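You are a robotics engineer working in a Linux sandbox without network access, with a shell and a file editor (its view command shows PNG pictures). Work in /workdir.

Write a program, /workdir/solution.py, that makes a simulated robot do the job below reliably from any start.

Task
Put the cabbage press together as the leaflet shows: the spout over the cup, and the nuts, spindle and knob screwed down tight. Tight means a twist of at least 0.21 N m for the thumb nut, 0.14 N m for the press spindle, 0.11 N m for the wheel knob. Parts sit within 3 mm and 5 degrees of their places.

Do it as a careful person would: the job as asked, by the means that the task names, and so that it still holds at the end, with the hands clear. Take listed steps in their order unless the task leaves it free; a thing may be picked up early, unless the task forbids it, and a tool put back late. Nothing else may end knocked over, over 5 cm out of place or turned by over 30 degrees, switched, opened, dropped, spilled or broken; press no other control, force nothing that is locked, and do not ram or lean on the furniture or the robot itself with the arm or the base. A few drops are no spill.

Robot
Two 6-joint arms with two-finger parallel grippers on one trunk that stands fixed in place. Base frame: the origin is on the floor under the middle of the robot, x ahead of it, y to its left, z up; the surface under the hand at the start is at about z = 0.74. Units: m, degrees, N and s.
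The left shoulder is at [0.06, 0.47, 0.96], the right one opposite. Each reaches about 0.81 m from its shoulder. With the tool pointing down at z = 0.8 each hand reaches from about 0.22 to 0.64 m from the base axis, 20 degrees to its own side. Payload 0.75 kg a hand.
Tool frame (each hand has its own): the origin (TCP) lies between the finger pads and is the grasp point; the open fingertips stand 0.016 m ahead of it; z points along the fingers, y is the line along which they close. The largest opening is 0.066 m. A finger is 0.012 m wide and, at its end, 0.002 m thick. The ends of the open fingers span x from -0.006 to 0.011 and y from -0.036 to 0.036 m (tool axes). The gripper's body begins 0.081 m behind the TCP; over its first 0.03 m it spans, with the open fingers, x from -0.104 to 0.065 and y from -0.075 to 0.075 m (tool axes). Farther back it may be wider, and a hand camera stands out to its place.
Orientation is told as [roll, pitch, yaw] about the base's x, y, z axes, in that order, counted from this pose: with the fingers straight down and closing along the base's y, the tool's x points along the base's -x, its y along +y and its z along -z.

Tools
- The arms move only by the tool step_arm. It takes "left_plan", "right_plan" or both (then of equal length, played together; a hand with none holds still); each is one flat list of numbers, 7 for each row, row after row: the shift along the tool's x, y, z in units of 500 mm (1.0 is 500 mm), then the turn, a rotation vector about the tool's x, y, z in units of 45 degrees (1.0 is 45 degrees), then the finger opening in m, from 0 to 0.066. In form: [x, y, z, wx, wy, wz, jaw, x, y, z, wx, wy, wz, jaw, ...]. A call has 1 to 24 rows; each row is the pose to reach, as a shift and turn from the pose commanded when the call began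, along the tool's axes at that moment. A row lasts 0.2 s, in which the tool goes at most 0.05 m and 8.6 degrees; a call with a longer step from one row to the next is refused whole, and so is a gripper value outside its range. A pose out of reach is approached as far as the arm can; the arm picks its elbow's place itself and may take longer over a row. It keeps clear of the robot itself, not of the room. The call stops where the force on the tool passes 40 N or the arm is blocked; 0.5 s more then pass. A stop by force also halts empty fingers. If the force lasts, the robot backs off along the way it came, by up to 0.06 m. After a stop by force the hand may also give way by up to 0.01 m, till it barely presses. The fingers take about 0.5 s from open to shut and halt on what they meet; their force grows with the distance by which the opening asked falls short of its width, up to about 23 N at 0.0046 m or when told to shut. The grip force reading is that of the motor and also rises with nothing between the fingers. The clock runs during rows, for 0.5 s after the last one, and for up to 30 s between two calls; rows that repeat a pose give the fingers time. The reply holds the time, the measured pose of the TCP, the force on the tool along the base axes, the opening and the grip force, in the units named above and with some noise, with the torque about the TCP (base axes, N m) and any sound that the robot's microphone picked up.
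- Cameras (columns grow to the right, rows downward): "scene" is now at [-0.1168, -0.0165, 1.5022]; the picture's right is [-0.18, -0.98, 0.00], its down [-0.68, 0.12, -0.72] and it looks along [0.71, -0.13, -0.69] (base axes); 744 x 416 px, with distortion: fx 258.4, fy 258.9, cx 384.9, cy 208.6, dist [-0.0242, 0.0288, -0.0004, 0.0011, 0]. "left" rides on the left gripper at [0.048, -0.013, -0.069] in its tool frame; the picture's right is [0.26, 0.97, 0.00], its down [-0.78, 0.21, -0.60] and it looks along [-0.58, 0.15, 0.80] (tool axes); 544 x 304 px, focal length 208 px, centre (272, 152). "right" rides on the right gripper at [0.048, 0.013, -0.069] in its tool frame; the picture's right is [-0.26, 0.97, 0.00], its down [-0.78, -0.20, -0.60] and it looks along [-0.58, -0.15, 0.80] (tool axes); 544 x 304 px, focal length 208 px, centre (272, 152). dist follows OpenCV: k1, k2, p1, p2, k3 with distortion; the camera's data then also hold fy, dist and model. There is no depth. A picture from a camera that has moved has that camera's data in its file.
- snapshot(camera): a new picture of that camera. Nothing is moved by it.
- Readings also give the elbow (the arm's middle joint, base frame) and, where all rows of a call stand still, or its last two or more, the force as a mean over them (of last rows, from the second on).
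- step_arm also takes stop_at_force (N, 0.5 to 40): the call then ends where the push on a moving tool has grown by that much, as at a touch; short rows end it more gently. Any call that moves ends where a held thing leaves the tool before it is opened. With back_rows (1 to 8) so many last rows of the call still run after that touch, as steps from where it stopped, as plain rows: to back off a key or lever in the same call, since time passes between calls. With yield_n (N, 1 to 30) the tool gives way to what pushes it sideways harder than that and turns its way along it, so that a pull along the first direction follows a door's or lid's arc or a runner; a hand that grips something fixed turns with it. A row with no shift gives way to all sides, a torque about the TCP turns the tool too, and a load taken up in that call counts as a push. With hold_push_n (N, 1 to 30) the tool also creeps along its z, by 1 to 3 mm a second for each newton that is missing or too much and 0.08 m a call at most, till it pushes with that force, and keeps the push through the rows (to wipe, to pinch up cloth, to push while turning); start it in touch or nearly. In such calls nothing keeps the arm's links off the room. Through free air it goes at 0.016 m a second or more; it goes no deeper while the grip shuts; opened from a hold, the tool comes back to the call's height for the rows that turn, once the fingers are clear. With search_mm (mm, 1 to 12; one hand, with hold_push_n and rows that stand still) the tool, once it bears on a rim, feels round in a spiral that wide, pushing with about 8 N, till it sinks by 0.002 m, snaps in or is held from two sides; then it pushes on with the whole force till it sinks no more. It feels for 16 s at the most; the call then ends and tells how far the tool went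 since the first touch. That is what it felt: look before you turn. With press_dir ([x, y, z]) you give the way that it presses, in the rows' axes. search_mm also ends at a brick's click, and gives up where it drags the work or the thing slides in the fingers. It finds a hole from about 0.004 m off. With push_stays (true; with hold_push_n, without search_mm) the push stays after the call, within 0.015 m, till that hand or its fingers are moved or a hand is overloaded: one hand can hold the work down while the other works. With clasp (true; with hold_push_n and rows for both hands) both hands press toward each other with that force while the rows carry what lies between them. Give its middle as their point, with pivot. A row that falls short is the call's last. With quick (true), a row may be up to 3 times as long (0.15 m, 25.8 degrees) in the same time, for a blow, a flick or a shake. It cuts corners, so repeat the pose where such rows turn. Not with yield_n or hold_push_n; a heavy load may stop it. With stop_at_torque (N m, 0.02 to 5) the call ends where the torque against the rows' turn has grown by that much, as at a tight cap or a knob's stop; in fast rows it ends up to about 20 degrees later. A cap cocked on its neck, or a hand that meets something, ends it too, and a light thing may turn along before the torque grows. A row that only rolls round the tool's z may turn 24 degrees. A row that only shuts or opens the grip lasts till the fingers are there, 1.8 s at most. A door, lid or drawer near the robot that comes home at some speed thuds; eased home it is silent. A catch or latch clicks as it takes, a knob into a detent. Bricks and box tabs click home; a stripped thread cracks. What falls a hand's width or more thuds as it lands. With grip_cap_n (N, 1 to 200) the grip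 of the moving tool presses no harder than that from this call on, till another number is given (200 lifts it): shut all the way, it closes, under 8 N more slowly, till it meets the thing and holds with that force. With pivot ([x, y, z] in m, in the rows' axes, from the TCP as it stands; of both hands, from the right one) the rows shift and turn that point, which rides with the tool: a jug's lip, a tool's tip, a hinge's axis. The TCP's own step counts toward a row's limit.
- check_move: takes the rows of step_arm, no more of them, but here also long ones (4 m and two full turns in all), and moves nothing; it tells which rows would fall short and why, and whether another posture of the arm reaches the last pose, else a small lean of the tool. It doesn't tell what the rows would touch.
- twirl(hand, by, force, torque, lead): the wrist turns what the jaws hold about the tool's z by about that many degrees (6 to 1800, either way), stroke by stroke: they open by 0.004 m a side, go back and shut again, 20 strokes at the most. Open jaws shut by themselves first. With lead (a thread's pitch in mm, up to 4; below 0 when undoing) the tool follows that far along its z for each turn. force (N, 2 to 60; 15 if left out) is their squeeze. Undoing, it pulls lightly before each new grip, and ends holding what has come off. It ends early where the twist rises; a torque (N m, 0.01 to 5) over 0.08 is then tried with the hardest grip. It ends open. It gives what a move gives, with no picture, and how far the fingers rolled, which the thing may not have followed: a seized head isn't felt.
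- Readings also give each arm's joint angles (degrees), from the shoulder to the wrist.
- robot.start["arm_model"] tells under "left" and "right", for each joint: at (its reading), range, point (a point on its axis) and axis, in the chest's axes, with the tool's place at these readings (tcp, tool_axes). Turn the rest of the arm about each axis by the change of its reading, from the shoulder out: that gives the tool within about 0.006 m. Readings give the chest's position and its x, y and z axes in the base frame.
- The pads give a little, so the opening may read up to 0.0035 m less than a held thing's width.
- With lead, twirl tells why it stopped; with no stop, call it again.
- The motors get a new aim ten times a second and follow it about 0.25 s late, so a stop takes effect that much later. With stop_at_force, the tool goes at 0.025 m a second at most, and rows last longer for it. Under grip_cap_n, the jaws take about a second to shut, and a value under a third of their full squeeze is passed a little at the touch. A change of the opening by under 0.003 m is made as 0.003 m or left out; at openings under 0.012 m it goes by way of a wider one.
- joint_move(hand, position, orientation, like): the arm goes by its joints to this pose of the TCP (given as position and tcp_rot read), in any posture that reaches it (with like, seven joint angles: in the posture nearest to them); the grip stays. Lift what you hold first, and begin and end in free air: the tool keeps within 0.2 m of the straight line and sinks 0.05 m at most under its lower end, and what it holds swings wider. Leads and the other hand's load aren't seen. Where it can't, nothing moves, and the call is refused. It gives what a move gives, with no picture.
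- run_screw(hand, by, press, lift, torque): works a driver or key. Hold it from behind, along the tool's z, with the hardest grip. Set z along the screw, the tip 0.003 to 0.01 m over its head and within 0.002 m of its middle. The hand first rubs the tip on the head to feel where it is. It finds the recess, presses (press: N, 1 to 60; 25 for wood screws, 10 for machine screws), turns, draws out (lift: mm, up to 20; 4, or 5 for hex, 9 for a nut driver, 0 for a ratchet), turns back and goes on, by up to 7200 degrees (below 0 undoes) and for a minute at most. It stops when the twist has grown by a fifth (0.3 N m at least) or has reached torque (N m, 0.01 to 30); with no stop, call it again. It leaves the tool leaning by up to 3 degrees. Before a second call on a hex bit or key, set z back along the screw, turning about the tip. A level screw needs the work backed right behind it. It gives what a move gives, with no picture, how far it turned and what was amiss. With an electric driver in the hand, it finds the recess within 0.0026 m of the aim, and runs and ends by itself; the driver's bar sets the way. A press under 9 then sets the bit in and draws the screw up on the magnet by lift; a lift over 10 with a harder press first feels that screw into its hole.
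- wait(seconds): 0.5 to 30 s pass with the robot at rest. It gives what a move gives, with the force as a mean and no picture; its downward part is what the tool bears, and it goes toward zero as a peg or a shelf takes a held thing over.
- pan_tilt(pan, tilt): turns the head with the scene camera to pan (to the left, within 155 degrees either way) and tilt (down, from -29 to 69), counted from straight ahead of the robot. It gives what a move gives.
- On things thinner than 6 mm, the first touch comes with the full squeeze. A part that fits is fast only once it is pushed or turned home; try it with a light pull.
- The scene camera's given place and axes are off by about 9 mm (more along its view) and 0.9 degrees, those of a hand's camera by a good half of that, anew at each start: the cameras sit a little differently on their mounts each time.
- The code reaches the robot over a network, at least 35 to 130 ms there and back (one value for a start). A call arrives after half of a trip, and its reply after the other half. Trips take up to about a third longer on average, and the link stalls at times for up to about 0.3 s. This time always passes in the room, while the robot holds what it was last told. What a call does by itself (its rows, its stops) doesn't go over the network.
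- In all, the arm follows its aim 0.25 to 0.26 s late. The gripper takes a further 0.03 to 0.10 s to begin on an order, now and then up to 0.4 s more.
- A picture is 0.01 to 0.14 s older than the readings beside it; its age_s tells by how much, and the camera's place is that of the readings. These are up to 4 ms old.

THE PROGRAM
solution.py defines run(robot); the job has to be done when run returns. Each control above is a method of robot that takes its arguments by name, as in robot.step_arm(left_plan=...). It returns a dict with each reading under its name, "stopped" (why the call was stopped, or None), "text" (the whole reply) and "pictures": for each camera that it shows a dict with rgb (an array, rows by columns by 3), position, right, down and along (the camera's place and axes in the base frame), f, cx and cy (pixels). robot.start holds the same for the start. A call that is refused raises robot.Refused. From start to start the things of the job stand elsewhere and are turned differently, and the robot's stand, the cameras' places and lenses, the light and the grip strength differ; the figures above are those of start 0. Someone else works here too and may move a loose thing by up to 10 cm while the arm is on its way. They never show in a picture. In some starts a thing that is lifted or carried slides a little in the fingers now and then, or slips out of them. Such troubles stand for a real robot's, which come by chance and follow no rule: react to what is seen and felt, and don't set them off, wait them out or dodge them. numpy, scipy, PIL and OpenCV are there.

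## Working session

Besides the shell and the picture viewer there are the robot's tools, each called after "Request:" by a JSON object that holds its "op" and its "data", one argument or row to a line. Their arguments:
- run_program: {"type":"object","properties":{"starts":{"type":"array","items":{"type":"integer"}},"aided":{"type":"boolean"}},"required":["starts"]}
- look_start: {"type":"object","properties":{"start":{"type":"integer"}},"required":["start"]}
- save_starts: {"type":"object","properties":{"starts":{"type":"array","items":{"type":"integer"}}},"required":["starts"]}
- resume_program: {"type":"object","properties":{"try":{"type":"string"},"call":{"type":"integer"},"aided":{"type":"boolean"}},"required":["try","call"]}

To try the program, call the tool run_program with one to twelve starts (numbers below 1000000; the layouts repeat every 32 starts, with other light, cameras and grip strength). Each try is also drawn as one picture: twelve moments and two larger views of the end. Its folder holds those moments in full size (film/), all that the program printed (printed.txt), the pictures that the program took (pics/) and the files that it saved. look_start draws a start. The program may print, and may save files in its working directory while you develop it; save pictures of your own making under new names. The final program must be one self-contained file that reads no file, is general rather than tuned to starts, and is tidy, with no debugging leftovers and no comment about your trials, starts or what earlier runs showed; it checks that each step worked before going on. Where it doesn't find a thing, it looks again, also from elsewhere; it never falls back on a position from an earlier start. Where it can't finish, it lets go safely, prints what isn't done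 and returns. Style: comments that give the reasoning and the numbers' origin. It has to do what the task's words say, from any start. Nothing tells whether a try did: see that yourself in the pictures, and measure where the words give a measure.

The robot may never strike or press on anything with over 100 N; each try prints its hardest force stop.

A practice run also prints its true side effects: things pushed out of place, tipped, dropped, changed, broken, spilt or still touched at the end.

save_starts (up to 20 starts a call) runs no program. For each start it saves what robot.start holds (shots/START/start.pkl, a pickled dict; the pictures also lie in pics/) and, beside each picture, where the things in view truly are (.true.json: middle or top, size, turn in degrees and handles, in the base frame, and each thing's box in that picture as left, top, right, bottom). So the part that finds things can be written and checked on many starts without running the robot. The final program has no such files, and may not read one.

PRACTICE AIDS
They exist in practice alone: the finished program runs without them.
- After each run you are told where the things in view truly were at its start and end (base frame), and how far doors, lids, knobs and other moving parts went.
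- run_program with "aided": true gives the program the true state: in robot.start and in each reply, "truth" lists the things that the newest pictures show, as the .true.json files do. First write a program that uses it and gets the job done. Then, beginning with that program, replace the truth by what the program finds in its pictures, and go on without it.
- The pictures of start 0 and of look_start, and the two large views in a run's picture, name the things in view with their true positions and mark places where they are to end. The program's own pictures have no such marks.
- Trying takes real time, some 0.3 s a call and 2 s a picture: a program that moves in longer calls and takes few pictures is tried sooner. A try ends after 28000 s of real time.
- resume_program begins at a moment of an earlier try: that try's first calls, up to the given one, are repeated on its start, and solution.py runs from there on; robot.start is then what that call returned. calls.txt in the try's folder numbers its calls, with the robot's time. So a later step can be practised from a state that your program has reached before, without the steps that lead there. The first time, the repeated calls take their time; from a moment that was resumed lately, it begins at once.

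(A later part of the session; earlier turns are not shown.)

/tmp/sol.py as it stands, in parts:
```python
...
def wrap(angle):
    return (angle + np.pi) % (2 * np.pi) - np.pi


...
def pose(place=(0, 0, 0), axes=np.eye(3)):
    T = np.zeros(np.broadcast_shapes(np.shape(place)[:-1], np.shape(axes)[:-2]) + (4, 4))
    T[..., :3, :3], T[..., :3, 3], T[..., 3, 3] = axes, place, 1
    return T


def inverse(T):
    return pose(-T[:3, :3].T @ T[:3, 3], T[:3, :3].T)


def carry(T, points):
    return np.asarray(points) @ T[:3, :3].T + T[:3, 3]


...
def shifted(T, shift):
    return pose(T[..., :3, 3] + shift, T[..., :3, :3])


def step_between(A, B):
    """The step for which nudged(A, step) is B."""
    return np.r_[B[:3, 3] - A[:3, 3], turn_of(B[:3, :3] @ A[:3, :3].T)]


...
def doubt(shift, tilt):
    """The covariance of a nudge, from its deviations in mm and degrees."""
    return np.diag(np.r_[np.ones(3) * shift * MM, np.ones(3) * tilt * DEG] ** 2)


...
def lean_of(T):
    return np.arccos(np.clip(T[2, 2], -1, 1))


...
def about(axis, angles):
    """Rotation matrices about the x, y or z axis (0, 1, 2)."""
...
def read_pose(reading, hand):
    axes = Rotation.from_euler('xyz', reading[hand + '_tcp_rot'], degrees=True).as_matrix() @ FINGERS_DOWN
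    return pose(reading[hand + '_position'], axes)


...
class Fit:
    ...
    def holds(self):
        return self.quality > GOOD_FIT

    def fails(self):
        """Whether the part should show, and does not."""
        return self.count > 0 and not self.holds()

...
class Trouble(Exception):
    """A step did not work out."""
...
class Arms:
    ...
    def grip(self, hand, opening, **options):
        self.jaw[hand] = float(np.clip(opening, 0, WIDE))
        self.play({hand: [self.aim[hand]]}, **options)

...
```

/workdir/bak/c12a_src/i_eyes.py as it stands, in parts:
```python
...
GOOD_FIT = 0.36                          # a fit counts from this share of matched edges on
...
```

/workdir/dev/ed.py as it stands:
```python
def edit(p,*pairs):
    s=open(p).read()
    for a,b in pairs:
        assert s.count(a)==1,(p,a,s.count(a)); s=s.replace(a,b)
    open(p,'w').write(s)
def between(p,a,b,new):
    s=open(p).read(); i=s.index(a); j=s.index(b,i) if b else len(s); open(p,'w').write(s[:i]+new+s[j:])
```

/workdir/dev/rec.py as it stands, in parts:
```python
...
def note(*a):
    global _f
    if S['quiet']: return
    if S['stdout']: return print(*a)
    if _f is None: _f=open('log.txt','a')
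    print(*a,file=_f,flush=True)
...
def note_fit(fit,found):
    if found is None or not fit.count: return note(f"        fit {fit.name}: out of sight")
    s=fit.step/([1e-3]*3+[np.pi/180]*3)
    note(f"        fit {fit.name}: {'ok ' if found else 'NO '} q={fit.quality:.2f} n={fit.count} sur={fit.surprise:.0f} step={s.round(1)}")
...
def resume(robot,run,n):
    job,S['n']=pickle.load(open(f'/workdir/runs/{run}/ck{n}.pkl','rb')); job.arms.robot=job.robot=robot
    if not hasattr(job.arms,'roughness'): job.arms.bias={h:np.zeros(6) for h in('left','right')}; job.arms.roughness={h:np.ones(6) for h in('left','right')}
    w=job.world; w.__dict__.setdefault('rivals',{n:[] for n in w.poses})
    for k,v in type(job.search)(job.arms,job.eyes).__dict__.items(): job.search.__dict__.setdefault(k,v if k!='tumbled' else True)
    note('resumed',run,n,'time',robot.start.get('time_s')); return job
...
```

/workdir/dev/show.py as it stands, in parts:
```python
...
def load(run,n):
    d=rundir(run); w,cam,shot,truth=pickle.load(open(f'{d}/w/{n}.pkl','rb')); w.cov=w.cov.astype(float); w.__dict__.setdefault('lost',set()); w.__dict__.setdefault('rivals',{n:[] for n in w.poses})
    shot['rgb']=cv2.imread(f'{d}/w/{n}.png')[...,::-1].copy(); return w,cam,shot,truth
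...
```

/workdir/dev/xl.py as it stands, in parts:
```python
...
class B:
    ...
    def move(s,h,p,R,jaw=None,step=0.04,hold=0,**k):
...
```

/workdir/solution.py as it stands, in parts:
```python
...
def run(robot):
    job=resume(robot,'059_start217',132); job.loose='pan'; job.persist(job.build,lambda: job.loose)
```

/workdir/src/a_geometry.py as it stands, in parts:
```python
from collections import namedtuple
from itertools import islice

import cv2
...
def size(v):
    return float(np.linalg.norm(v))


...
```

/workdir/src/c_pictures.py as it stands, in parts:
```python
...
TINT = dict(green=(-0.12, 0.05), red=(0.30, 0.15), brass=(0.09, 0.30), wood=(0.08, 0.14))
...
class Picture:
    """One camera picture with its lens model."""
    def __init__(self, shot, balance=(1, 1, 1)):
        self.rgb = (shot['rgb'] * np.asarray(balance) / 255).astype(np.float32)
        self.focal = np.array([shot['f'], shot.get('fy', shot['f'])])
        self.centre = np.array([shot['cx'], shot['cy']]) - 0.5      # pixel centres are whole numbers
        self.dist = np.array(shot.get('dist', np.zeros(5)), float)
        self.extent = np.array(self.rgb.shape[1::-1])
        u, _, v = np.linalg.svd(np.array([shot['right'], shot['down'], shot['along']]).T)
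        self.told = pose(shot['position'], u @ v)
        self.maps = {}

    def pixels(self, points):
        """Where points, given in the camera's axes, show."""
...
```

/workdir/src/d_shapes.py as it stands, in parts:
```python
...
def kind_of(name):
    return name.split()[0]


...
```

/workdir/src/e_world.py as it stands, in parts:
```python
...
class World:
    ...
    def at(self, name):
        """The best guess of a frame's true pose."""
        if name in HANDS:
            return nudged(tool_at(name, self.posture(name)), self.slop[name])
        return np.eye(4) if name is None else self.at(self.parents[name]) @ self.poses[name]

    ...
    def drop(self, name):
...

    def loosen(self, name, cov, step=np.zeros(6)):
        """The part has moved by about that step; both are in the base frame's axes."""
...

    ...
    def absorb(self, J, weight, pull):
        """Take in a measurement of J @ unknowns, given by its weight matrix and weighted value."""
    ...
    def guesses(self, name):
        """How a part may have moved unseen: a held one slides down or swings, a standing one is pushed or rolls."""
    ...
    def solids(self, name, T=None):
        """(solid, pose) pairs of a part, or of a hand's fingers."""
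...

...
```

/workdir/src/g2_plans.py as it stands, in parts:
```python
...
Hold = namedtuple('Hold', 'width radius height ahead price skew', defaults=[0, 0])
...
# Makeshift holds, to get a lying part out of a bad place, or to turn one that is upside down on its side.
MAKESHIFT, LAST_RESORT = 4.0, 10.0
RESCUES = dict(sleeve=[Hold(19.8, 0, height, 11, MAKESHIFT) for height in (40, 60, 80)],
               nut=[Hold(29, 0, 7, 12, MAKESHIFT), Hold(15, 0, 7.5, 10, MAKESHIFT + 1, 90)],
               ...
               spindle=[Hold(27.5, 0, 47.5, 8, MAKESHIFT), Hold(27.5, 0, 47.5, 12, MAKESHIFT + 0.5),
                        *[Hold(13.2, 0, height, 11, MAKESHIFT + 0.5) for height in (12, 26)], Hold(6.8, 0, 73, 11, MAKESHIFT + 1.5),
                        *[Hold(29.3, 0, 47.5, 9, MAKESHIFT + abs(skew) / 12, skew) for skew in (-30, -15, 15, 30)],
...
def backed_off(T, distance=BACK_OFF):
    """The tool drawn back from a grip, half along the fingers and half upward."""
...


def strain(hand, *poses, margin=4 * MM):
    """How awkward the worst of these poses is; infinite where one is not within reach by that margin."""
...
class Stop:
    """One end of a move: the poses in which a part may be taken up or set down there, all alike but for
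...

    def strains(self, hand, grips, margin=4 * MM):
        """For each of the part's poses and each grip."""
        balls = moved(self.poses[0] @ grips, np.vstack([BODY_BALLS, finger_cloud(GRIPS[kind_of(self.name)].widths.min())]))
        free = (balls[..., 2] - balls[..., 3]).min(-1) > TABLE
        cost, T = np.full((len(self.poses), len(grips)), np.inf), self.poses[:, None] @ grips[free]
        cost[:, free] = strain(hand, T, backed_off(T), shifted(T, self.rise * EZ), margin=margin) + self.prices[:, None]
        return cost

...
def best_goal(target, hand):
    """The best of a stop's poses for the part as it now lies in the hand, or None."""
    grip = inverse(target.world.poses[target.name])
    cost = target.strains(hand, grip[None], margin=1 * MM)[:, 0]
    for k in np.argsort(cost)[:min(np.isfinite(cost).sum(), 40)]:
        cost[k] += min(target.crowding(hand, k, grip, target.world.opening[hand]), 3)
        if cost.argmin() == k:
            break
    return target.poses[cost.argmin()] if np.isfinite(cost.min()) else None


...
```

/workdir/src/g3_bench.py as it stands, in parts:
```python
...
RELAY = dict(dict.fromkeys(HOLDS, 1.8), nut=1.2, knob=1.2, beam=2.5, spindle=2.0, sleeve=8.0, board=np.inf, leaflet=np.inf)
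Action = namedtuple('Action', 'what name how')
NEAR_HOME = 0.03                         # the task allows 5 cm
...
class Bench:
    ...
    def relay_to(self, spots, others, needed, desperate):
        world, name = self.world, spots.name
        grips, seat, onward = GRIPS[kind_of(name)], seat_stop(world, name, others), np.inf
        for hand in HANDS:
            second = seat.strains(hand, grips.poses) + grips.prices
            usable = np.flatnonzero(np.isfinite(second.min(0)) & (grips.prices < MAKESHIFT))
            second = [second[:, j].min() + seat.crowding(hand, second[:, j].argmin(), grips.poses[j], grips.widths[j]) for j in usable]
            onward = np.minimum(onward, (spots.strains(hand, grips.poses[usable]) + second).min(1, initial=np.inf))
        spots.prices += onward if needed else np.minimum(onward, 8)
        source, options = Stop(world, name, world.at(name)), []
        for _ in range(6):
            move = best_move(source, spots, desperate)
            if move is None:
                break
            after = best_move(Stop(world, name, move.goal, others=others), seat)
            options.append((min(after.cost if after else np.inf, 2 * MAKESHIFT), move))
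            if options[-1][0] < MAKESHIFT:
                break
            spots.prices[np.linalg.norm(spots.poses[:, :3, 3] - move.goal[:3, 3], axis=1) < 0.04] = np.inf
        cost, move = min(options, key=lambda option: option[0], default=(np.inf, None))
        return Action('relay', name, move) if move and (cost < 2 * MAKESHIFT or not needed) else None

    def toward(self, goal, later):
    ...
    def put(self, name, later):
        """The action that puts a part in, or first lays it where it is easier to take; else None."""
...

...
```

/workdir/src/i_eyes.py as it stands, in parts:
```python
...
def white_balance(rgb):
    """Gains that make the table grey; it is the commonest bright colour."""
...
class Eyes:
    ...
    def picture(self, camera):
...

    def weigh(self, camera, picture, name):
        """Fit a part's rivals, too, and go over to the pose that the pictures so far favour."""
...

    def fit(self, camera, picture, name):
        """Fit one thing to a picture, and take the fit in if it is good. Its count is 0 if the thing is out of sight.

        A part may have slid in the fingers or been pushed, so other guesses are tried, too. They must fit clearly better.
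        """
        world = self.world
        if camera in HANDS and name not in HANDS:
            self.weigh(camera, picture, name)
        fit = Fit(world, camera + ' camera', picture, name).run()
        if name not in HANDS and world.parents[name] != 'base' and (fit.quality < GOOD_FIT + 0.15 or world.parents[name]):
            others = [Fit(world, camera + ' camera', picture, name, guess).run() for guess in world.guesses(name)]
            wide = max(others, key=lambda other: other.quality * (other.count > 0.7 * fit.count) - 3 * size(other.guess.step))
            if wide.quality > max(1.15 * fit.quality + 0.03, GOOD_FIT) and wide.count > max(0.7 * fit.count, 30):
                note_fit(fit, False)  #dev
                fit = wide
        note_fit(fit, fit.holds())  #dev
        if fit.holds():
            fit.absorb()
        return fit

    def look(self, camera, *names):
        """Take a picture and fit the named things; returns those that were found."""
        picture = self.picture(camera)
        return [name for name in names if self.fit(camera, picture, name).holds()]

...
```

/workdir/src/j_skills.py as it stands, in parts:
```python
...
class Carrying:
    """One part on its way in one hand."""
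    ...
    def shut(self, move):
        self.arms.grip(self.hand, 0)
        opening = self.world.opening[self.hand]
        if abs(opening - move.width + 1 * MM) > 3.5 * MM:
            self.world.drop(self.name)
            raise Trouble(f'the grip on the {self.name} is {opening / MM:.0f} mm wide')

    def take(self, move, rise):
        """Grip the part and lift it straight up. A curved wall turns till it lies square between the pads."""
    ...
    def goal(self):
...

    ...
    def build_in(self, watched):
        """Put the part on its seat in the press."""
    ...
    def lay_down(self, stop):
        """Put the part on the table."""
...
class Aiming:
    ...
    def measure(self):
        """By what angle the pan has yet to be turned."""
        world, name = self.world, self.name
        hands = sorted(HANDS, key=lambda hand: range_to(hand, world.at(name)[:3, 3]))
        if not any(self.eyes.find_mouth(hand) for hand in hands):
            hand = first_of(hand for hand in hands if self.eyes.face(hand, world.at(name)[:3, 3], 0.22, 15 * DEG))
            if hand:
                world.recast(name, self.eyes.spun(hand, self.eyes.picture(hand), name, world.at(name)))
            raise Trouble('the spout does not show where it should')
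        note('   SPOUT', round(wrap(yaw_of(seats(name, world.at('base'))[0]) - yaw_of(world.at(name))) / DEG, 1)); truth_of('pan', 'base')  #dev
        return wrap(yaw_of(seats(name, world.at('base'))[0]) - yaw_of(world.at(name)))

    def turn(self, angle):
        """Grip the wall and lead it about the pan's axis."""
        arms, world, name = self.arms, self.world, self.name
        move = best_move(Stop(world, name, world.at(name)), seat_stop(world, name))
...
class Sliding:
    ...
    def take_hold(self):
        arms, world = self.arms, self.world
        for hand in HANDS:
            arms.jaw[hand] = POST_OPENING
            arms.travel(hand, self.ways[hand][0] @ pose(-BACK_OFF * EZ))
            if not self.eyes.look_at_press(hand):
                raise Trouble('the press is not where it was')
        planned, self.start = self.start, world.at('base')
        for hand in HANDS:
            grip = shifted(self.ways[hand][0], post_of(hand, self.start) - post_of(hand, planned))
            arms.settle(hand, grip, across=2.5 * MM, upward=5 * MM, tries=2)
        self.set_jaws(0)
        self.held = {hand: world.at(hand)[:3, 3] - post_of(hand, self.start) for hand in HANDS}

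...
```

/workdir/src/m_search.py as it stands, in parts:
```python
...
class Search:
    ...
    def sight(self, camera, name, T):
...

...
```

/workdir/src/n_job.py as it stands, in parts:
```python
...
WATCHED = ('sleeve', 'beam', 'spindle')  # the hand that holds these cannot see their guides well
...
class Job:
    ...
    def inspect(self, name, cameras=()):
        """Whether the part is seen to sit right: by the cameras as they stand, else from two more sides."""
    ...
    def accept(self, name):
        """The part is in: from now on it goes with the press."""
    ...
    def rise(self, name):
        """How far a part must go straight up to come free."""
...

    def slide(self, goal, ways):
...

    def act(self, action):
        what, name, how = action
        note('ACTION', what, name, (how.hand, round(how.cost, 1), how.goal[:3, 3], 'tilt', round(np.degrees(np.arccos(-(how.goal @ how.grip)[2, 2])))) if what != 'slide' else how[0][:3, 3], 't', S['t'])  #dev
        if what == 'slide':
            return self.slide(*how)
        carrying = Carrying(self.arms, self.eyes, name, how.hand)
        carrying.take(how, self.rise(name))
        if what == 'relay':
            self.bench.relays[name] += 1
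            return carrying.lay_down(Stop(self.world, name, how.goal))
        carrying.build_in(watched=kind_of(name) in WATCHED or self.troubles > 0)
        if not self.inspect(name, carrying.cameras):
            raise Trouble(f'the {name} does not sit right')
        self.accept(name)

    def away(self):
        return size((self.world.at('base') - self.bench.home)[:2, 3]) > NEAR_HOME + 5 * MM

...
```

```bash
cd /workdir/dev; export OMP_NUM_THREADS=1 OPENBLAS_NUM_THREADS=1; cat > /tmp/e1.py <<'EOF'
from ed import *
edit('../src/a_geometry.py',("from collections import namedtuple\n","from collections import namedtuple\nfrom copy import copy\n"))
edit('../src/c_pictures.py',
("""        self.maps = {}

    def pixels(self""","""        self.glare, self.maps = shot['rgb'][..., :2].min(2) > 248, {}

    def painted(self, stuff):
        \"\"\"The same picture, with the spots that a lamp's glare has bleached in that stuff's colour.\"\"\"
        other, colour = copy(self), 0.6 + 1.9 * np.array(TINT[stuff]) @ [(1 / 2, -1 / 2, 0), (1 / 3, 1 / 3, -2 / 3)]
        other.rgb, other.maps = np.where(self.glare[..., None], colour, self.rgb).astype(np.float32), {}
        return other

    def pixels(self"""))
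between('../src/i_eyes.py','    def fit(self, camera','    def look(self','''    def best_fit(self, camera, picture, name):
        """A part may have slid in the fingers or been pushed, so other guesses are tried, too. They must fit clearly better."""
        world, fit = self.world, Fit(self.world, camera + ' camera', picture, name).run()
        if name not in HANDS and world.parents[name] != 'base' and (fit.quality < GOOD_FIT + 0.15 or world.parents[name]):
            others = [Fit(world, camera + ' camera', picture, name, guess).run() for guess in world.guesses(name)]
            wide = max(others, key=lambda other: other.quality * (other.count > 0.7 * fit.count) - 3 * size(other.guess.step))
            if wide.quality > max(1.15 * fit.quality + 0.03, GOOD_FIT) and wide.count > max(0.7 * fit.count, 30):
                note_fit(fit, False)  #dev
                return wide
        return fit

    def fit(self, camera, picture, name):
        """Fit one thing to a picture, and take the fit in if it is good. Its count is 0 if the thing is out of sight."""
        if camera in HANDS and name not in HANDS:
            self.weigh(camera, picture, name)
        fit, stuff = self.best_fit(camera, picture, name), self.world.solids(name)[0][0].stuff
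        if fit.fails() and stuff in TINT and picture.glare.any():
            note_fit(fit, False); note('        PAINTED')  #dev
            fit = max(fit, self.best_fit(camera, picture.painted(stuff), name), key=lambda other: other.quality)
        note_fit(fit, fit.holds())  #dev
        if fit.holds():
            fit.absorb()
        return fit

''')
EOF
python3 -c "import sys; sys.path.insert(0,'.'); exec(open('/tmp/e1.py').read())"
cat > t7.py <<'EOF'
from show import *
class A: pass
for n in sys.argv[2:]:
    w,cam,shot,truth=load(sys.argv[1],n)
    a=A(); a.world=w; e=Eyes(a); pic=Picture(shot,white_balance(shot['rgb']))
    f=e.fit(cam,pic,'nut right'); print(n,w.at('nut right')[:3,3],[ (t['name'],t['centre']) for t in truth if 'nut' in t['name']])
EOF
grep -n "nut right: NO" ../runs/059_start221/log.txt | head; python3 t7.py 059_start221 557 571
```

```text
1862:        fit nut right: NO  q=0.20 n=57 sur=2 step=[-1.1 -0.7 -0.  -0.   0.   0.1]
1947:        fit nut right: NO  q=0.21 n=56 sur=0 step=[ 0.1 -0.   0.   0.   0.   0. ]
2031:        fit nut right: NO  q=0.26 n=56 sur=0 step=[ 0.  -0.   0.1  0.   0.   0. ]
2117:        fit nut right: NO  q=0.21 n=56 sur=0 step=[ 0.2 -0.1  0.   0.  -0.   0. ]
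2202:        fit nut right: NO  q=0.27 n=56 sur=0 step=[ 0.1 -0.1  0.1  0.   0.   0. ]
        fit nut right: NO  q=0.20 n=57 sur=2 step=[-1.1 -0.7 -0.  -0.   0.   0.1]
        PAINTED
        fit nut right: ok  q=0.89 n=57 sur=5 step=[-2.1 -0.5  0.3 -0.   0.1  0. ]
557 [0.398 0.235 0.74 ] [('thumb nut', [0.403, 0.235, 0.747]), ('thumb nut', [0.44, 0.098, 0.898])]
        WAYS nut right [(0, 0.24, 0), (180, 0.11, -42)] 
        fit nut right: NO  q=0.21 n=56 sur=0 step=[ 0.1 -0.   0.   0.   0.   0. ]
        PAINTED
        fit nut right: ok  q=0.91 n=56 sur=2 step=[ 0.5 -0.6  0.2 -0.  -0.   0. ]
571 [0.396 0.236 0.74 ] [('thumb nut', [0.403, 0.235, 0.747]), ('thumb nut', [0.44, 0.098, 0.898])]
```

```bash
cd /workdir/dev; export OMP_NUM_THREADS=1 OPENBLAS_NUM_THREADS=1; python3 sum.py 059 219; grep -n "ACTION\|TROUBLE\|====\|TRUTH.*spindle" ../runs/059_start219/log.txt | sed -n '/spindle/,$p' | cut -c1-220 | head -70
```

```text
219/27 front -0.26 | S193 cup:l0.6 ~nutL:l1.4 >>0.47,0.00 pan:l0.3 bas:l0.3 plu:r0.5 sleR:r0.4 sleL:r2.9 bea:r0.9 nutL:l0.2 nutR:r0.2 ~spi:r14.6 [1775: the grip on the spindle is 12 mm wide] >>0.41,-0.05 >>0.41,-0.08 >>0.44,-0.07 >>0.41,0.05 [2133: no way was found to put the spindle in] ~spi:r14.7 [2188: the grip on the spindle is 12 mm wide] [2267: no way was found to put the spindle in] [2303: no way was found to put the spindle in] [2338: no way was found to put the spindle in] >>0.54,0.01  t 1374.7
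1586:==== ['spindle'] nut right after call 470 t=928.9 cpu=297
1758:==== ['spindle'] None after call 546 t=1043.5 cpu=299
1759:ACTION relay spindle ('right', np.float64(14.6), array([ 0.57 , -0.237,  0.749]), 'tilt', 44) t 1043.5
1775:TROUBLE the grip on the spindle is 12 mm wide
1786:        TRUTH press spindle [0.643, -0.041, 0.754] yaw -86.0 tilt 90 [0.74, 0.768] 
1792:==== ['spindle'] None after call 553 t=1064.6 cpu=311
1856:==== ['spindle'] None after call 568 t=1093.0 cpu=317
1857:ACTION slide base [ 0.409 -0.05   0.74 ] t 1093.0
1927:==== ['spindle'] None after call 587 t=1129.6 cpu=320
1928:ACTION slide base [ 0.409 -0.08   0.74 ] t 1129.6
1995:==== ['spindle'] None after call 604 t=1158.3 cpu=326
1996:ACTION slide base [ 0.439 -0.07   0.74 ] t 1158.3
2061:==== ['spindle'] None after call 620 t=1187.6 cpu=333
2062:ACTION slide base [0.409 0.05  0.74 ] t 1187.6
2132:==== ['spindle'] None after call 638 t=1213.4 cpu=339
2133:TROUBLE no way was found to put the spindle in
2144:        TRUTH press spindle [0.665, -0.038, 0.754] yaw 140.0 tilt 90 [0.736, 0.771] 
2150:==== ['spindle'] None after call 638 t=1213.4 cpu=344
2171:==== ['spindle'] None after call 649 t=1239.6 cpu=344
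2172:ACTION relay spindle ('right', np.float64(14.7), array([ 0.542, -0.175,  0.749]), 'tilt', 51) t 1239.6
2188:TROUBLE the grip on the spindle is 12 mm wide
2199:        TRUTH press spindle [0.665, -0.038, 0.754] yaw 140.0 tilt 90 [0.736, 0.771] 
2205:==== ['spindle'] None after call 656 t=1262.0 cpu=358
2266:==== ['spindle'] None after call 669 t=1284.7 cpu=363
2267:TROUBLE no way was found to put the spindle in
2278:        TRUTH press spindle [0.676, -0.047, 0.754] yaw 109.0 tilt 90 [0.736, 0.771] 
2284:==== ['spindle'] None after call 669 t=1284.7 cpu=367
2302:==== ['spindle'] None after call 677 t=1300.7 cpu=368
2303:TROUBLE no way was found to put the spindle in
2314:        TRUTH press spindle [0.676, -0.047, 0.754] yaw 109.0 tilt 90 [0.736, 0.771] 
2320:==== ['spindle'] None after call 677 t=1300.7 cpu=373
2337:==== ['spindle'] None after call 684 t=1311.3 cpu=373
2338:TROUBLE no way was found to put the spindle in
2349:        TRUTH press spindle [0.676, -0.047, 0.754] yaw 109.0 tilt 90 [0.736, 0.771] 
2355:==== ['spindle'] None after call 684 t=1311.3 cpu=377
2372:==== ['spindle'] None after call 691 t=1321.4 cpu=378
2373:ACTION slide base [0.539 0.012 0.74 ] t 1321.4
2485:        TRUTH press spindle [0.676, -0.047, 0.754] yaw 109.0 tilt 90 [0.736, 0.771] 
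```

```bash
cd /workdir; cat src/h_arms.py
```

```text
from g3_bench import *

# ----------------------------------------------------------------------------
# Moving the arms. Poses are true poses; the joint offsets are taken out on the way to the robot.
# ----------------------------------------------------------------------------

# Measured as command less reading over many moves: the arm's weight bends each joint by this much
# for each metre of its lever, and friction holds it behind by a fixed angle and a share of that bend.
GIVE = np.array([0, 2.2, 2.05, 8, 6, 0]) * DEG
SOFTNESS = np.array([0.62, 0.24, 0.21, 0.9, 0.67, 0.9]) * DEG          # and each N m of torque by this much
FRICTION, LOADED_FRICTION = np.array([0.29, 0.11, 0.14, 0.12, 0.12, 0.5]) * DEG, 0.55
# The heavier parts, in units of the arm's weight, which is about 9 N.
WEIGHT = dict(beam=0.5, pan=0.3, sleeve=0.15, plunger=0.15, basket=0.15, wheel=0.15, spindle=0.1)
PARK = {hand: pose((0.29, side * 0.40, 1.06), FINGERS_DOWN) for hand, side in zip(HANDS, (1, -1))}


class Trouble(Exception):
    """A step did not work out."""


def sag(hand, q, load):
    """How far the commands must lie off a posture to bear the arm, whose weight acts about 5 cm beyond the wrist, and a load."""
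    *_, bent, tool = links(hand, q[..., None, :] + 1e-4 * np.eye(7, 6, -1))
    height = bent[..., 2, 3] + 0.05 * bent[..., 2, 2] + load * tool[..., 2, 3]
    return GIVE * (height[..., 1:] - height[..., :1]) / 1e-4


def lifted(hand, T, height, inward):
    """The joints for the pose raised to a height and drawn toward the shoulder, farther if reach asks for it."""
    way = unit((SHOULDER[hand] - T[:3, 3]) * [1, 1, 0])
    trials = shifted(T, max(height - T[2, 3], 0) * EZ + np.outer(inward + np.arange(0, 0.1, 0.005), way))
    q, spare = joints_for(hand, trials)
    return np.clip(q[np.argmax(spare > 4 * MM)], JOINT_LOW, JOINT_HIGH)


def paced(hand, corners):
    """Postures for the rows along a joint path: rounded at its corners and slow at both ends."""
    fine = np.vstack([np.linspace(a, b, 60, endpoint=False) for a, b in zip(corners, corners[1:])] + [corners[-1:]])
    T = tool_at(hand, fine)
    shift = np.linalg.norm(np.diff(T[:, :3, 3], axis=0), axis=1)
    swing = np.arccos(np.clip((np.einsum('nij,nij->n', T[1:, :3, :3], T[:-1, :3, :3]) - 1) / 2, -1, 1))
    gone = np.r_[0, np.cumsum(shift)]
    stride = np.minimum(0.044, 0.014 + 0.4 * np.minimum(gone, gone[-1] - gone))[1:]
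    clock = np.r_[0, np.cumsum(np.maximum(shift / stride, swing / (7.8 * DEG)) + 1e-9)]
    ticks = np.linspace(0, clock[-1], int(np.ceil(clock[-1])) + 1)
    q = np.stack([np.interp(ticks, clock, joint) for joint in fine.T], -1)
    q[1:-1] = (q[:-2] + 2 * q[1:-1] + q[2:]) / 4
    return q


class Arms:
    def __init__(self, robot, world):
        self.robot, self.world, self.reading = robot, world, robot.start
        self.bias, self.roughness = ({hand: np.full(6, first) for hand in HANDS} for first in (0.0, 1.0))
        self.aim = {hand: self.command(hand, world.joints[hand]) for hand in HANDS}   # as last commanded
        self.jaw, self.adrift = dict.fromkeys(HANDS, WIDE), set(HANDS)

    def call(self, control, **arguments):
        self.reading = getattr(self.robot, control)(**arguments)
        self.world.update(self.reading)
        note_call(self, control, arguments)  #dev
        return self.reading

    def reading_for(self, hand, T):
        """What the joints read when the tool truly lies at T."""
        return joints_for(hand, nudged(T, -self.world.slop[hand]))[0] - self.world.offsets[hand]

    def sag(self, hand, q):
        return sag(hand, q, WEIGHT.get(kind_of(self.world.held(hand) or 'nothing'), 0)) + self.bias[hand]

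    def friction(self, hand, q):
        return self.roughness[hand] * (FRICTION + LOADED_FRICTION * np.abs(self.sag(hand, q) - self.bias[hand]))

    def command(self, hand, q, lead=0):
        """The pose to command so that the joints read q, with their commands ahead of them by lead."""
        return tool_at(hand, q + self.sag(hand, q) + lead)

    def play(self, tracks, **options):
        """Command a list of poses for one hand or both; returns why it was stopped, or None."""
        for first in range(0, len(next(iter(tracks.values()))), 24):
            plans = {}
            for hand, track in tracks.items():
                steps = [inverse(self.aim[hand]) @ T for T in track[first:first + 24]]
                rows = [[*S[:3, 3] / 0.5, *turn_of(S) / (45 * DEG), self.jaw[hand]] for S in steps]
                plans[hand + '_plan'] = np.ravel(rows).tolist()
            reading = self.call('step_arm', **plans, **options)
            stopped = reading['stopped'] or ('out of reach' if 'out of reach' in reading['text'] else None)
            for hand, track in tracks.items():
                self.aim[hand] = track[first:first + 24][-1]
                if stopped or 'hold_push_n' in options:
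                    self.lose_aim(hand)
                if stopped and 'left the tool' in stopped and self.world.held(hand):
                    self.world.drop(self.world.held(hand))
            note_aim(self)  #dev
            if stopped:
                return stopped
        return None

    def lose_aim(self, hand):
        """The robot has changed the commanded pose by itself, so that it is only roughly known."""
        reset = 'the measured one' in self.reading['text']
        self.aim[hand] = read_pose(self.reading, hand) if reset else self.command(hand, self.world.joints[hand])
        self.adrift.add(hand)

    def regain_aim(self, hand):
        """Rows count from the commanded pose, so it has to be known: a joint move on the spot sets it."""
        if hand in self.adrift:
            self.aim[hand] = T = self.command(hand, self.world.joints[hand])
            self.call('joint_move', hand=hand, position=T[:3, 3].tolist(), like=list(self.reading[hand + '_joint angles']),
                      orientation=Rotation.from_matrix(T[:3, :3] @ FINGERS_DOWN).as_euler('xyz', degrees=True).tolist())
            self.adrift.remove(hand)

    def line(self, hand, goal, stride=0.04, count=1, start=None):
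        """Poses on the straight way from the commanded one to a goal."""
        start = self.aim[hand] if start is None else start
        step = step_between(start, goal)
        count = int(np.ceil(max(size(step[:3]) / stride, size(step[3:]) / (7 * DEG), count)))
        return [nudged(start, step * (k + 1) / count) for k in range(count)]

    def grip(self, hand, opening, **options):
        self.jaw[hand] = float(np.clip(opening, 0, WIDE))
        self.play({hand: [self.aim[hand]]}, **options)

    def load(self, hand):
        name = self.world.held(hand)
        return None if name is None else moved(self.world.poses[name], SKIN[kind_of(name)])

    def cloud(self, hand):
        return arm_cloud(hand, self.world.posture(hand), self.world.opening[hand], self.load(hand))

    def route(self, hand, goal, other):
        """Postures on a free way to the goal: direct if there is room, else over the top."""
        room, here = Room(self.world, hand, other=other), self.world.at(hand)
        first, last = self.world.posture(hand), joints_for(hand, goal)[0]
        opening = max(self.world.opening[hand], self.jaw[hand])
        ways = [[first, last]] + [[first, lifted(hand, here, z, inward), lifted(hand, goal, z, inward), last]
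                                  for inward in (0, 0.07, 0.15) for z in (0.84, 0.89, 0.94, 0.99, 1.04, 1.09, 1.14)]
        best = -np.inf, None
        for q in sorted((paced(hand, way) for way in ways), key=len):
            fine = np.stack([q[:-1], (q[:-1] + q[1:]) / 2], 1).reshape(-1, 6)
            fine = np.vstack([fine, q[-1:]])
            gaps, places = room.gaps(arm_cloud(hand, fine, opening, self.load(hand))), tool_at(hand, fine)[:, :3, 3]
            # Under way the arm cuts corners and wants 2 cm; near the ends it has what the ends have.
            away = [np.linalg.norm(places - places[k], axis=1) for k in (0, -1)]
            wanted = np.minimum(np.minimum(gaps[0] + 0.15 * away[0], max(gaps[-1], 0) + 0.15 * away[1]) - 2 * MM, 0.02)
            best = max(best, (float((gaps - wanted).min()), q), key=lambda pair: pair[0])
            if best[0] >= 0:
                break
        return best

    def travel(self, hand, goal):
        """Go to a pose through free air; the other arm is parked first if it is in the way."""
        other = OTHER[hand]
        self.regain_aim(hand)
        spare, q = self.route(hand, goal, self.cloud(other))
        if goal is not PARK[hand] and not self.world.held(other):
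            near = Room(self.world, hand, {}, self.cloud(other), floor=False)
            if near.around(goal, self.jaw[hand], self.load(hand)) < 0.03 or spare < min(self.route(hand, goal, None)[0], 0):
                self.travel(other, PARK[other])
                spare, q = self.route(hand, goal, self.cloud(other))
        note('travel', hand, goal[:3, 3], 'spare', round(spare / MM, 1), 'rows', len(q))  #dev
        if spare < -8 * MM:
            raise Trouble(f'no free way for the {hand} arm')
        q, track = np.vstack([q[:-1] - self.world.offsets[hand], self.reading_for(hand, goal)]), []
        ways = np.tanh(np.diff(q, axis=0) / (0.2 * DEG))
        for T in self.command(hand, q[1:], self.friction(hand, q[1:]) * ways):
            track += self.line(hand, T, 0.049, start=track[-1] if track else None)
        stopped = self.play({hand: track})
        if stopped:
            raise Trouble(f'the {hand} arm was stopped: {stopped}')
        self.learn(hand, ways[-1])

    def lead(self, hand):
        """How far the joints' commands now lie ahead of them, beyond what is reckoned with."""
        q = self.world.joints[hand]
        return joints_for(hand, self.aim[hand])[0] - self.sag(hand, q) - q

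    def learn(self, hand, way):
        """After a move through free air, the lead that was not foreseen corrects the sag and the friction."""
        lead, friction = self.lead(hand), self.friction(hand, self.world.joints[hand])
        way = np.where(np.abs(way) > 0.9, np.sign(way), np.sign(lead) * (np.abs(lead) > friction))
        excess = np.abs(way) * lead - way * friction
        self.bias[hand] = np.clip(self.bias[hand] + 0.55 * excess, -2 * DEG, 2 * DEG)
        self.roughness[hand] = np.clip(self.roughness[hand] * (1 + 0.2 * np.clip(way * excess / friction, -1, 1)), 0.6, 1.8)

    def urge(self, hand, change):
        """The lead for that change. Joints that are to stay get little, so that their friction holds them."""
        friction = self.friction(hand, self.world.joints[hand])
        return np.where(np.abs(change) > 0.05 * DEG, np.sign(change) * friction, np.clip(self.lead(hand), -0.4 * friction, 0.4 * friction))

    def straight(self, hand, goal, stride):
        """The commands for a straight way to a near pose."""
        q, end = self.world.joints[hand], self.reading_for(hand, goal)
        lead = self.urge(hand, end - q)
        track = self.line(hand, self.command(hand, end, lead), stride, start=self.command(hand, q, lead))
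        return self.line(hand, track[0], 0.049) + track[1:]

    def glide(self, hand, goal, stride=0.012, free=False, **options):
        """Go straight to a near pose; free tells that nothing is touched there."""
        before = self.world.joints[hand]
        stopped = self.play({hand: self.straight(hand, goal, stride)}, **options)
        if free and stopped:
            raise Trouble(f'the {hand} hand was stopped: {stopped}')
        if free:
            self.learn(hand, np.tanh((self.world.joints[hand] - before) / (0.25 * DEG)))
        return stopped

    def relax(self, *hands):
        """Command the arms to where they are, so that they push on nothing."""
        goals = {hand: self.command(hand, self.world.joints[hand]) for hand in hands}
        count = max(len(self.line(hand, goals[hand])) for hand in hands)
        self.play({hand: self.line(hand, goals[hand], count=count) for hand in hands})

    def haul(self, goals, force):
        """Lead both hands to their goals, commanded so far ahead that each pulls with that force."""
        commands = {}
        for hand, T in goals.items():
            q = self.reading_for(hand, T)
            J = jacobian(hand, q)
            turning = np.tanh(np.linalg.solve(J, np.r_[unit(force[:2]), 0, 0, 0, 0]) / 0.3)
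            commands[hand] = self.command(hand, q, self.friction(hand, q) * turning + SOFTNESS * (force @ J[:3]))
        count = max(len(self.line(hand, commands[hand], 0.008)) for hand in HANDS)
        return self.play({hand: self.line(hand, commands[hand], count=count) for hand in HANDS})

    def inch(self, hand, point, shifts, joints=(1, 1, 0, 0, 1, 0)):
        """Changes of only some joints that shift a point of the tool about that far. The elbow sticks most."""
        tool = self.world.at(hand)
        J = (passed_on(tool, pose(carry(tool, point))) @ jacobian(hand, self.world.posture(hand)))[:3] * joints
        return shifts @ np.linalg.solve(J @ J.T + 0.02 ** 2 * np.eye(3), J)

    def shift_joints(self, hand, change, stride=0.012, **options):
        return self.glide(hand, nudged(tool_at(hand, self.world.posture(hand) + change), self.world.slop[hand]), stride, **options)

    def dip(self, hand, point, depth, **options):
        """Lower the tool by the shoulder alone. Near the shoulder's height that is straight down, and no other joint comes unstuck."""
        level = abs(carry(self.world.at(hand), point)[2] - SHOULDER[hand][2]) < 0.1
        return self.shift_joints(hand, self.inch(hand, point, -depth * EZ, (0, 1, 0, 0, not level, 0)), 0.004, **options)

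    def wiggle(self, hand, point, middle, radius, press, guided):
        """Lead a point of the tool about a middle and back to it, while it bears on something by that overtravel.

        To find a guide it goes once round. In a guide it jams at the sides, so there it crosses the middle
        again and again while the wrist rocks.
        """
        angles = np.linspace(0, np.pi, 22) if guided else np.linspace(0, 2.5 * np.pi, 11)
        radii, rock = (radius * np.sin(3 * angles), 1.5 * DEG * np.sin(4 * angles)) if guided else (radius, 0 * angles)
        angles = angles + self.world.random.uniform(0, 2 * np.pi)
        figure = np.pad(np.c_[radii * np.cos(angles), radii * np.sin(angles), 0 * angles], ((0, 2), (0, 0)))
        shifts = (middle - carry(self.world.at(hand), point)) * [1, 1, 0] + figure - press * EZ
        q = self.world.joints[hand] + self.inch(hand, point, shifts) + np.outer(np.r_[rock, 0, 0], np.eye(6)[5])
        ways = np.tanh((np.diff(q, axis=0, prepend=self.world.joints[hand][None]) + [0, 0.06 * DEG, 0, 0, 0, 0]) / (0.03 * DEG))
        return self.play({hand: list(self.command(hand, q, self.friction(hand, q) * ways))})

    def settle(self, hand, goal, point=np.zeros(3), across=1.3 * MM, upward=2.5 * MM, tries=4):
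        """Work against the joints' friction till a point of the tool lies where the goal pose has it."""
        for attempt in range(tries + 1):
            tool = self.world.at(hand)
            miss, turned = carry(goal, point) - carry(tool, point), size(step_between(tool, goal)[3:])
            note('   settle', hand, (miss / MM).round(1), round(turned / DEG, 1), (self.bias[hand] / DEG).round(1)[:5], self.roughness[hand].round(1)[:5])  #dev
            if attempt == tries or size(miss[:2]) < across and abs(miss[2]) < upward and turned < 1.5 * DEG:
                return miss
            if abs(miss[2]) > 6 * MM or size(miss[:2]) > 3 * MM or turned > 1.5 * DEG:
                self.glide(hand, goal, free=True)
            else:
                self.shift_joints(hand, self.inch(hand, point, miss), free=True)
```

```bash
cd /workdir/dev; export OMP_NUM_THREADS=1 OPENBLAS_NUM_THREADS=1; cat > /tmp/e2.py <<'EOF'
from ed import *
edit('../src/e_world.py',
("""        for hand in HANDS:
            tool = read_pose(start, hand)
""","""        self.mishaps = {hand: [] for hand in HANDS}                    # tool poses at which something went wrong
        for hand in HANDS:
            tool = read_pose(start, hand)
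"""))
edit('../src/g2_plans.py',
("""    def strains(self, hand, grips, margin=4 * MM):
        \"\"\"For each of the part's poses and each grip.\"\"\"
""","""    def strains(self, hand, grips, leeway=0):
        \"\"\"For each of the part's poses and each grip. It costs extra to hold the hand as it was when something went wrong.\"\"\"
"""),
("min(-1) > TABLE\n","min(-1) > TABLE - leeway\n"),
("""        cost[:, free] = strain(hand, T, backed_off(T), shifted(T, self.rise * EZ), margin=margin) + self.prices[:, None]
""","""        cost[:, free] = strain(hand, T, backed_off(T), shifted(T, self.rise * EZ), margin=4 * MM - leeway) + self.prices[:, None]
        for mishap in self.world.mishaps[hand]:
            cost[:, free] += 0.7 * np.exp(-(((T - mishap) / [0.5, 0.5, 0.5, 0.08]) ** 2).sum((-1, -2)))        # within 20 degrees and 8 cm
"""),
("target.strains(hand, grip[None], margin=1 * MM)","target.strains(hand, grip[None], leeway=3 * MM)"))
edit('../src/g3_bench.py',
("Action = namedtuple('Action', 'what name how')","Action = namedtuple('Action', 'what name how spots', defaults=[None])"),
("        source, options = Stop(world, name, world.at(name)), []\n","        source, options, prices = Stop(world, name, world.at(name)), [], spots.prices.copy()\n"),
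("""        return Action('relay', name, move) if move and (cost < 2 * MAKESHIFT or not needed) else None
""","""        if move is None or needed and cost >= 2 * MAKESHIFT:
            return None
        spots.prices = prices + 3 * (spots.poses != move.goal).any((1, 2))        # the others are for a part that shifts in the hand
        return Action('relay', name, move, spots)
"""))
edit('../src/j_skills.py',
("""        self.arms.grip(self.hand, 0)
        opening = self.world.opening[self.hand]
        if abs(opening - move.width + 1 * MM) > 3.5 * MM:
            self.world.drop(self.name)
            raise Trouble(f'the grip on the {self.name} is {opening / MM:.0f} mm wide')
""","""        world, name = self.world, self.name
        self.arms.grip(self.hand, 0)
        opening = world.opening[self.hand] + 1 * MM      # the pads give
        if abs(opening - move.width) < 3.5 * MM:
            return
        if name != 'spindle' or abs(opening - SHANK * MM) > 2 * MM or lean_of(world.at(name)) < 20 * DEG:
            world.drop(name)
            raise Trouble(f'the grip on the {name} is {opening / MM:.0f} mm wide')
        tool, T = world.at(self.hand), world.at(name)    # it has turned on the table till its shank lies square between the pads
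        angle = wrap(2 * (np.arctan2(*tool[1::-1, 1]) + np.pi / 2 - np.arctan2(*T[1::-1, 2]))) / 2
        pads = pose(carry(tool, 0.012 * EZ))
        world.loosen(name, doubt(np.array([4, 4, 1]), 3), step_between(T, pads @ pose(axes=about(2, angle)) @ inverse(pads) @ T))
"""))
edit('../src/g2_plans.py',
("MAKESHIFT, LAST_RESORT = 4.0, 10.0\n","MAKESHIFT, LAST_RESORT, SHANK = 4.0, 10.0, 13.2\n"),
("*[Hold(13.2, 0, height, 11","*[Hold(SHANK, 0, height, 11"))
between('../src/n_job.py','    def act(self','    def away(',"""    def put(self, carrying):
        carrying.build_in(watched=kind_of(carrying.name) in WATCHED or self.troubles > 0)
        if not self.inspect(carrying.name, carrying.cameras):
            raise Trouble(f'the {carrying.name} does not sit right')
        self.accept(carrying.name)

    def act(self, action):
        what, name, how, spots = action
        note('ACTION', what, name, (how.hand, round(how.cost, 1), how.goal[:3, 3], 'tilt', round(np.degrees(np.arccos(-(how.goal @ how.grip)[2, 2])))) if what != 'slide' else how[0][:3, 3], 't', S['t'])  #dev
        if what == 'slide':
            return self.slide(*how)
        carrying = Carrying(self.arms, self.eyes, name, how.hand)
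        try:
            carrying.take(how, self.rise(name))
            self.bench.relays[name] += what == 'relay'
            carrying.lay_down(spots) if what == 'relay' else self.put(carrying)
        except Trouble:
            self.world.mishaps[how.hand].append(self.world.at(how.hand))
            raise

""")
edit('rec.py',("w.__dict__.setdefault('rivals',{n:[] for n in w.poses})\n","w.__dict__.setdefault('rivals',{n:[] for n in w.poses}); w.__dict__.setdefault('mishaps',dict(left=[],right=[]))\n"))
edit('show.py',("w.__dict__.setdefault('lost',set());","w.__dict__.setdefault('lost',set()); w.__dict__.setdefault('mishaps',dict(left=[],right=[]));"))
EOF
python3 -c "import sys; sys.path.insert(0,'.'); exec(open('/tmp/e2.py').read())"; cat mock.py; grep -n "Action(\|in action\|action\b" dry2.py mock2.py | head -20
```

```text
"""mock.py LAYOUT.. : the job on a kinematic stand-in, with fits replaced by the truth. Finds crashes and planning dead ends."""
import sys; sys.path[:0]=['/workdir/dev','/workdir/src']
from rec import *
import n_job,i_eyes,m_search
from n_job import *
import dry,lay,traceback,json
class Refused(Exception): pass
def layout(s,w):
    f=f'/workdir/dev/layouts/{s%32}.pkl'
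    if os.path.exists(f):
        P,front=pickle.load(open(f,'rb'))
        for n,T in P.items(): w.add(n,T,doubt(1,1))
        return front
    dry.fill(w,dry.merged(lay.things(s)),spin=np.random.default_rng(s).uniform(0,6.28)); b=w.at('base')[:3,3]; w.add('leaflet',standing(b[0]+.165,b[1]),doubt(1,1)); return b[0]-.25
def rest(n,T):
    k=kind_of(n); m=middle_of(n,T)*[1,1,0]
    if lean_of(T)<.6 or k not in ON_SIDE: return standing(*T[:2,3],yaw_of(T))
    return shifted(lying(k,180) if lean_of(T)>2.5 else lying(k,ON_SIDE[k],np.degrees(np.arctan2(T[1,2],T[0,2]))),m)
class Robot:
    Refused=Refused
    def __init__(s,n):
        s.start=pickle.load(open(f'/workdir/shots/{n%32}/start.pkl','rb')); w=World(s.start); s.front=layout(n,w); s.T={k:w.at(k) for k in w.parts()}
        s.q={h:w.joints[h].copy() for h in HANDS}; s.cmd={h:tool_at(h,s.q[h]+sag(h,s.q[h],0)) for h in HANDS}; s.open=dict.fromkeys(HANDS,.066); s.held=dict.fromkeys(HANDS); s.on=set(); s.t=0; s.M=dict.fromkeys(HANDS,0.); s.wind={}; s.worst=(1,''); s.events=[]
    def reading(s,stopped=None):
        r=dict(time_s=round(s.t,1),stopped=stopped,text=stopped or '')
        for h in HANDS:
            T=tool_at(h,s.q[h]); r[h+'_position']=T[:3,3]; r[h+'_tcp_rot']=Rotation.from_matrix(T[:3,:3]@FINGERS_DOWN).as_euler('xyz',degrees=True)
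            r.update({h+'_ft_force':[0,0,0],h+'_moment':[0,0,s.M[h]],h+'_gripper_width':s.open[h],h+'_gripper_force':33 if s.held[h] else 0,h+'_joint angles':[0]*7})
        return r
    def seat(s,n): return s.T['base']@pose(np.multiply(SEATS[n].place,MM))
    def go(s,h,T):
        c,sp=joints_for(h,T); q=s.q[h]; A=tool_at(h,q)
        if joints_for(h,T)[0][4]<5*DEG: print('wrist straight')
        n=s.held[h][0] if s.held[h] else None
        for _ in range(3):
            g=sag(h,q,WEIGHT.get(kind_of(n or 'x'),0)); f=FRICTION+LOADED_FRICTION*abs(g); q=np.clip(s.q[h],c-g-f,c-g+f)
        d=q[5]-s.q[h][5]; s.q[h]=q; B=tool_at(h,q)
        if n and n!='base':
            if n in s.on and kind_of(n) in THREADS:
                th=THREADS[kind_of(n)]; z=s.T[n][2,3]-d/2/np.pi*th.pitch*MM; lo=s.seat(n)[2,3]-th.length*MM
                s.wind[n]=s.wind.get(n,0)+max(lo-z,0)/MM/th.pitch*360; s.T[n][2,3]=max(z,lo); s.M[h]=.14+min(.45,.026*s.wind[n])
            else:
                s.T[n]=B@s.held[h][1]; near=size((s.T[n]-s.seat(n))[:2,3])<6*MM; lo=s.seat(n)[2,3] if near else rest(n,s.T[n])[2,3]-(0.004 if n=='spindle' else 0)
                if s.T[n][2,3]<lo and B[2,3]<A[2,3]+1e-4:
                    B=shifted(B,(lo-s.T[n][2,3])*EZ); s.q[h]=joints_for(h,B)[0]; s.T[n]=B@s.held[h][1]
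    def jaw(s,h,j):
        T=tool_at(h,s.q[h])
        if s.held[h] and j>s.open[h]:
            n=s.held[h][0]; s.held[h]=None
            if n!='base' and n not in s.on:
                if size((s.T[n]-s.seat(n))[:2,3])<3*MM: s.T[n]=pose(s.seat(n)[:3,3],about(2,yaw_of(s.T[n]))); s.on.add(n)
                else: s.T[n]=rest(n,s.T[n])
        if not s.held[h]:
            if j<s.open[h]:
                ys=np.linspace(-s.open[h]/2,s.open[h]/2,133)
                for z in (.008,.011) if not any("nut" in n and lean_of(U)>2 and size((U-T)[:3,3])<.04 for n,U in s.T.items()) else (.013,):
                  for x in (0,.002,-.002):
                    P=carry(T,np.c_[0*ys+x,ys,0*ys+z])
                    for n,U in s.T.items():
                        if s.held[h]: break
                        ins=np.min([so.distance(carry(inverse(U@so.frame),P)) for so in SHAPES[kind_of(n)]],0)<0
                        if n=='base': ins=np.min([so.distance(carry(inverse(U@so.frame),carry(T,np.c_[0*ys+x,ys,0*ys+z-.006]))) for so in SHAPES['base']],0)<0
                        if ins.any() and np.ptp(ys[ins])>j:
                            post=abs(carry(inverse(s.T['base']),T[:3,3])[2]-.07)<.04 and (n=='base' or 'sleeve' in n and n in s.on)
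                            s.open[h]=np.ptp(ys[ins])+.0003; s.held[h]=('base',T[:3,3]-post_of(h,s.T['base'])) if post else (n,inverse(T)@U)
                            if n in s.on and kind_of(n) not in THREADS and not post: s.on.remove(n)
            if not s.held[h]: s.open[h]=j
    def step_arm(s,left_plan=None,right_plan=None,**o):
        plans={h:np.reshape(p,(-1,7)) for h,p in (('left',left_plan),('right',right_plan)) if p is not None}; c0=dict(s.cmd); s.t+=.7
        for h,p in plans.items():
            assert len(p)<=24; Ts=[np.eye(4)]+[pose(r[:3]*.5,turn(r[3:6]*45*DEG)) for r in p]
            for A,B in zip(Ts,Ts[1:]):
                d=step_between(A,B)
                if size(d[:3])>.0501 or size(d[3:])>(24 if size(d[:3])<.001 else 8.61)*DEG: raise Refused(f'row too long {d}')
        for k in range(len(next(iter(plans.values())))):
            s.t+=.2
            for h,p in plans.items():
                r=p[k]; s.cmd[h]=c0[h]@pose(r[:3]*.5,turn(r[3:6]*45*DEG)); s.go(h,s.cmd[h]); s.jaw(h,r[6])
                if not s.held[h] or k%2==0:
                    g=Room(None,h,{n:T for n,T in s.T.items() if not(s.held[h] and (n==s.held[h][0] or s.held[h][0]=='base' and n in s.on))}).gaps(arm_cloud(h,s.q[h],s.open[h]))
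                    if g<s.worst[0]: s.worst=(float(g),f't={s.t:.0f}')
            if all(s.held[h] and s.held[h][0]=='base' for h in HANDS):
                l,r=(tool_at(h,s.q[h])[:3,3]-s.held[h][1] for h in HANDS); B=standing(*(l+r)[:2]/2,np.arctan2(*(l-r)[1::-1])-np.pi/2); D=B@inverse(s.T['base'])
                for n in s.on: s.T[n]=D@s.T[n]
                s.T['base']=B
        return s.reading()
    def joint_move(s,hand,position,orientation,like=None):
        s.cmd[hand]=pose(position,Rotation.from_euler('xyz',orientation,degrees=True).as_matrix()@FINGERS_DOWN); s.go(hand,s.cmd[hand]); s.t+=.9; return s.reading()
    def pan_tilt(s,**k): return s.reading()
def picture(s,camera): s.arms.robot.t+=.2; return None
class F:
    def __init__(s,r): s.r=r
    def holds(s): return s.r is True
    def fails(s): return s.r is False
def fit(*a): return F(fit0(*a))
def fit0(s,camera,pic,name):
    w,R=s.world,s.arms.robot
    if name in HANDS or name not in R.T: return None
    if camera!='scene':
        p=carry(inverse(w.at(camera+' camera')),carry(w.at(name),MIDDLE[kind_of(name)]))
        if p[2]<0 or abs(p[0]/p[2])>1.5 or abs(p[1]/p[2])>1.: return None
    if size((R.T[name]-w.at(name))[:3,3])>.1 or size(middle_of(name,R.T[name])-middle_of(name,w.at(name)))>.02: return False
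    if w.parents[name] is None and lean_of(R.T[name])>.4 and name!='spindle': R.T[name]=pose(middle_of(name,R.T[name])-w.at(name)[:3,:3]@MIDDLE[kind_of(name)],w.at(name)[:3,:3])
    w.loosen(name,doubt(1,1)); w.assume(name,None,R.T[name],np.eye(6),[.1*MM]*3+[.1*DEG]*3)
    for h in HANDS: w.offsets[h]*=0; w.slop[h]*=0
    w.poses[name]=inverse(w.at(w.parents[name]))@R.T[name]; return True
def survey(s):
    R=s.arms.robot; s.world.cov*=1e-6
    for n,T in R.T.items(): s.world.add(n,T.copy(),doubt(1,1))
    for h in HANDS: s.arms.play({h:s.arms.line(h,shifted(s.arms.aim[h],max(1.06-s.arms.aim[h][2,3],0)*EZ))}); s.arms.play({h:s.arms.line(h,PARK[h])})
    return R.front
def refind(s,*a):
    R=s.arms.robot
    for n,T in R.T.items():
        if n in s.world.poses and s.world.parents[n] is None: s.world.add(n,T.copy(),doubt(1,1))
    for h in HANDS: s.arms.travel(h,PARK[h])
    s.world.lost.clear()
Eyes.picture,Eyes.fit,Search.survey,Search.update=picture,fit,survey,refind
def one(n,verbose=False,hook=None):
    R=Robot(n); S['quiet']=not verbose; j=Job(R); acts=[]; act=j.act; t0=time.process_time()
    def rec(a):
        acts.append(f'>>({a.how[0][0,3]:.2f},{a.how[0][1,3]:.2f})' if a.what=='slide' else ('~' if a.what=='relay' else '')+f'{a.name[:2]}{a.name[-1]}:{a.how.hand[0]}{a.how.cost:.1f}')
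        if hook: hook(R,j,a)
        return act(a)
    j.act=rec
    try: j.run(); end='done' if len(R.on)==12 else 'INCOMPLETE'
    except Trouble as t: end=f'TROUBLE {t}'
    except Exception: end='CRASH '+traceback.format_exc()[-900:]
    print(n,' '.join(acts),'|',end,f't={R.t:.0f} gap={R.worst[0]*1000:.0f}@{R.worst[1]} cpu={time.process_time()-t0:.0f}',flush=True)
if __name__=='__main__':
    for n in sys.argv[1:]:
        if n!='-v': one(int(n),'-v' in sys.argv)
dry2.py:13:        act=B.next_action(todo) if todo else B.way_home(todo)
```

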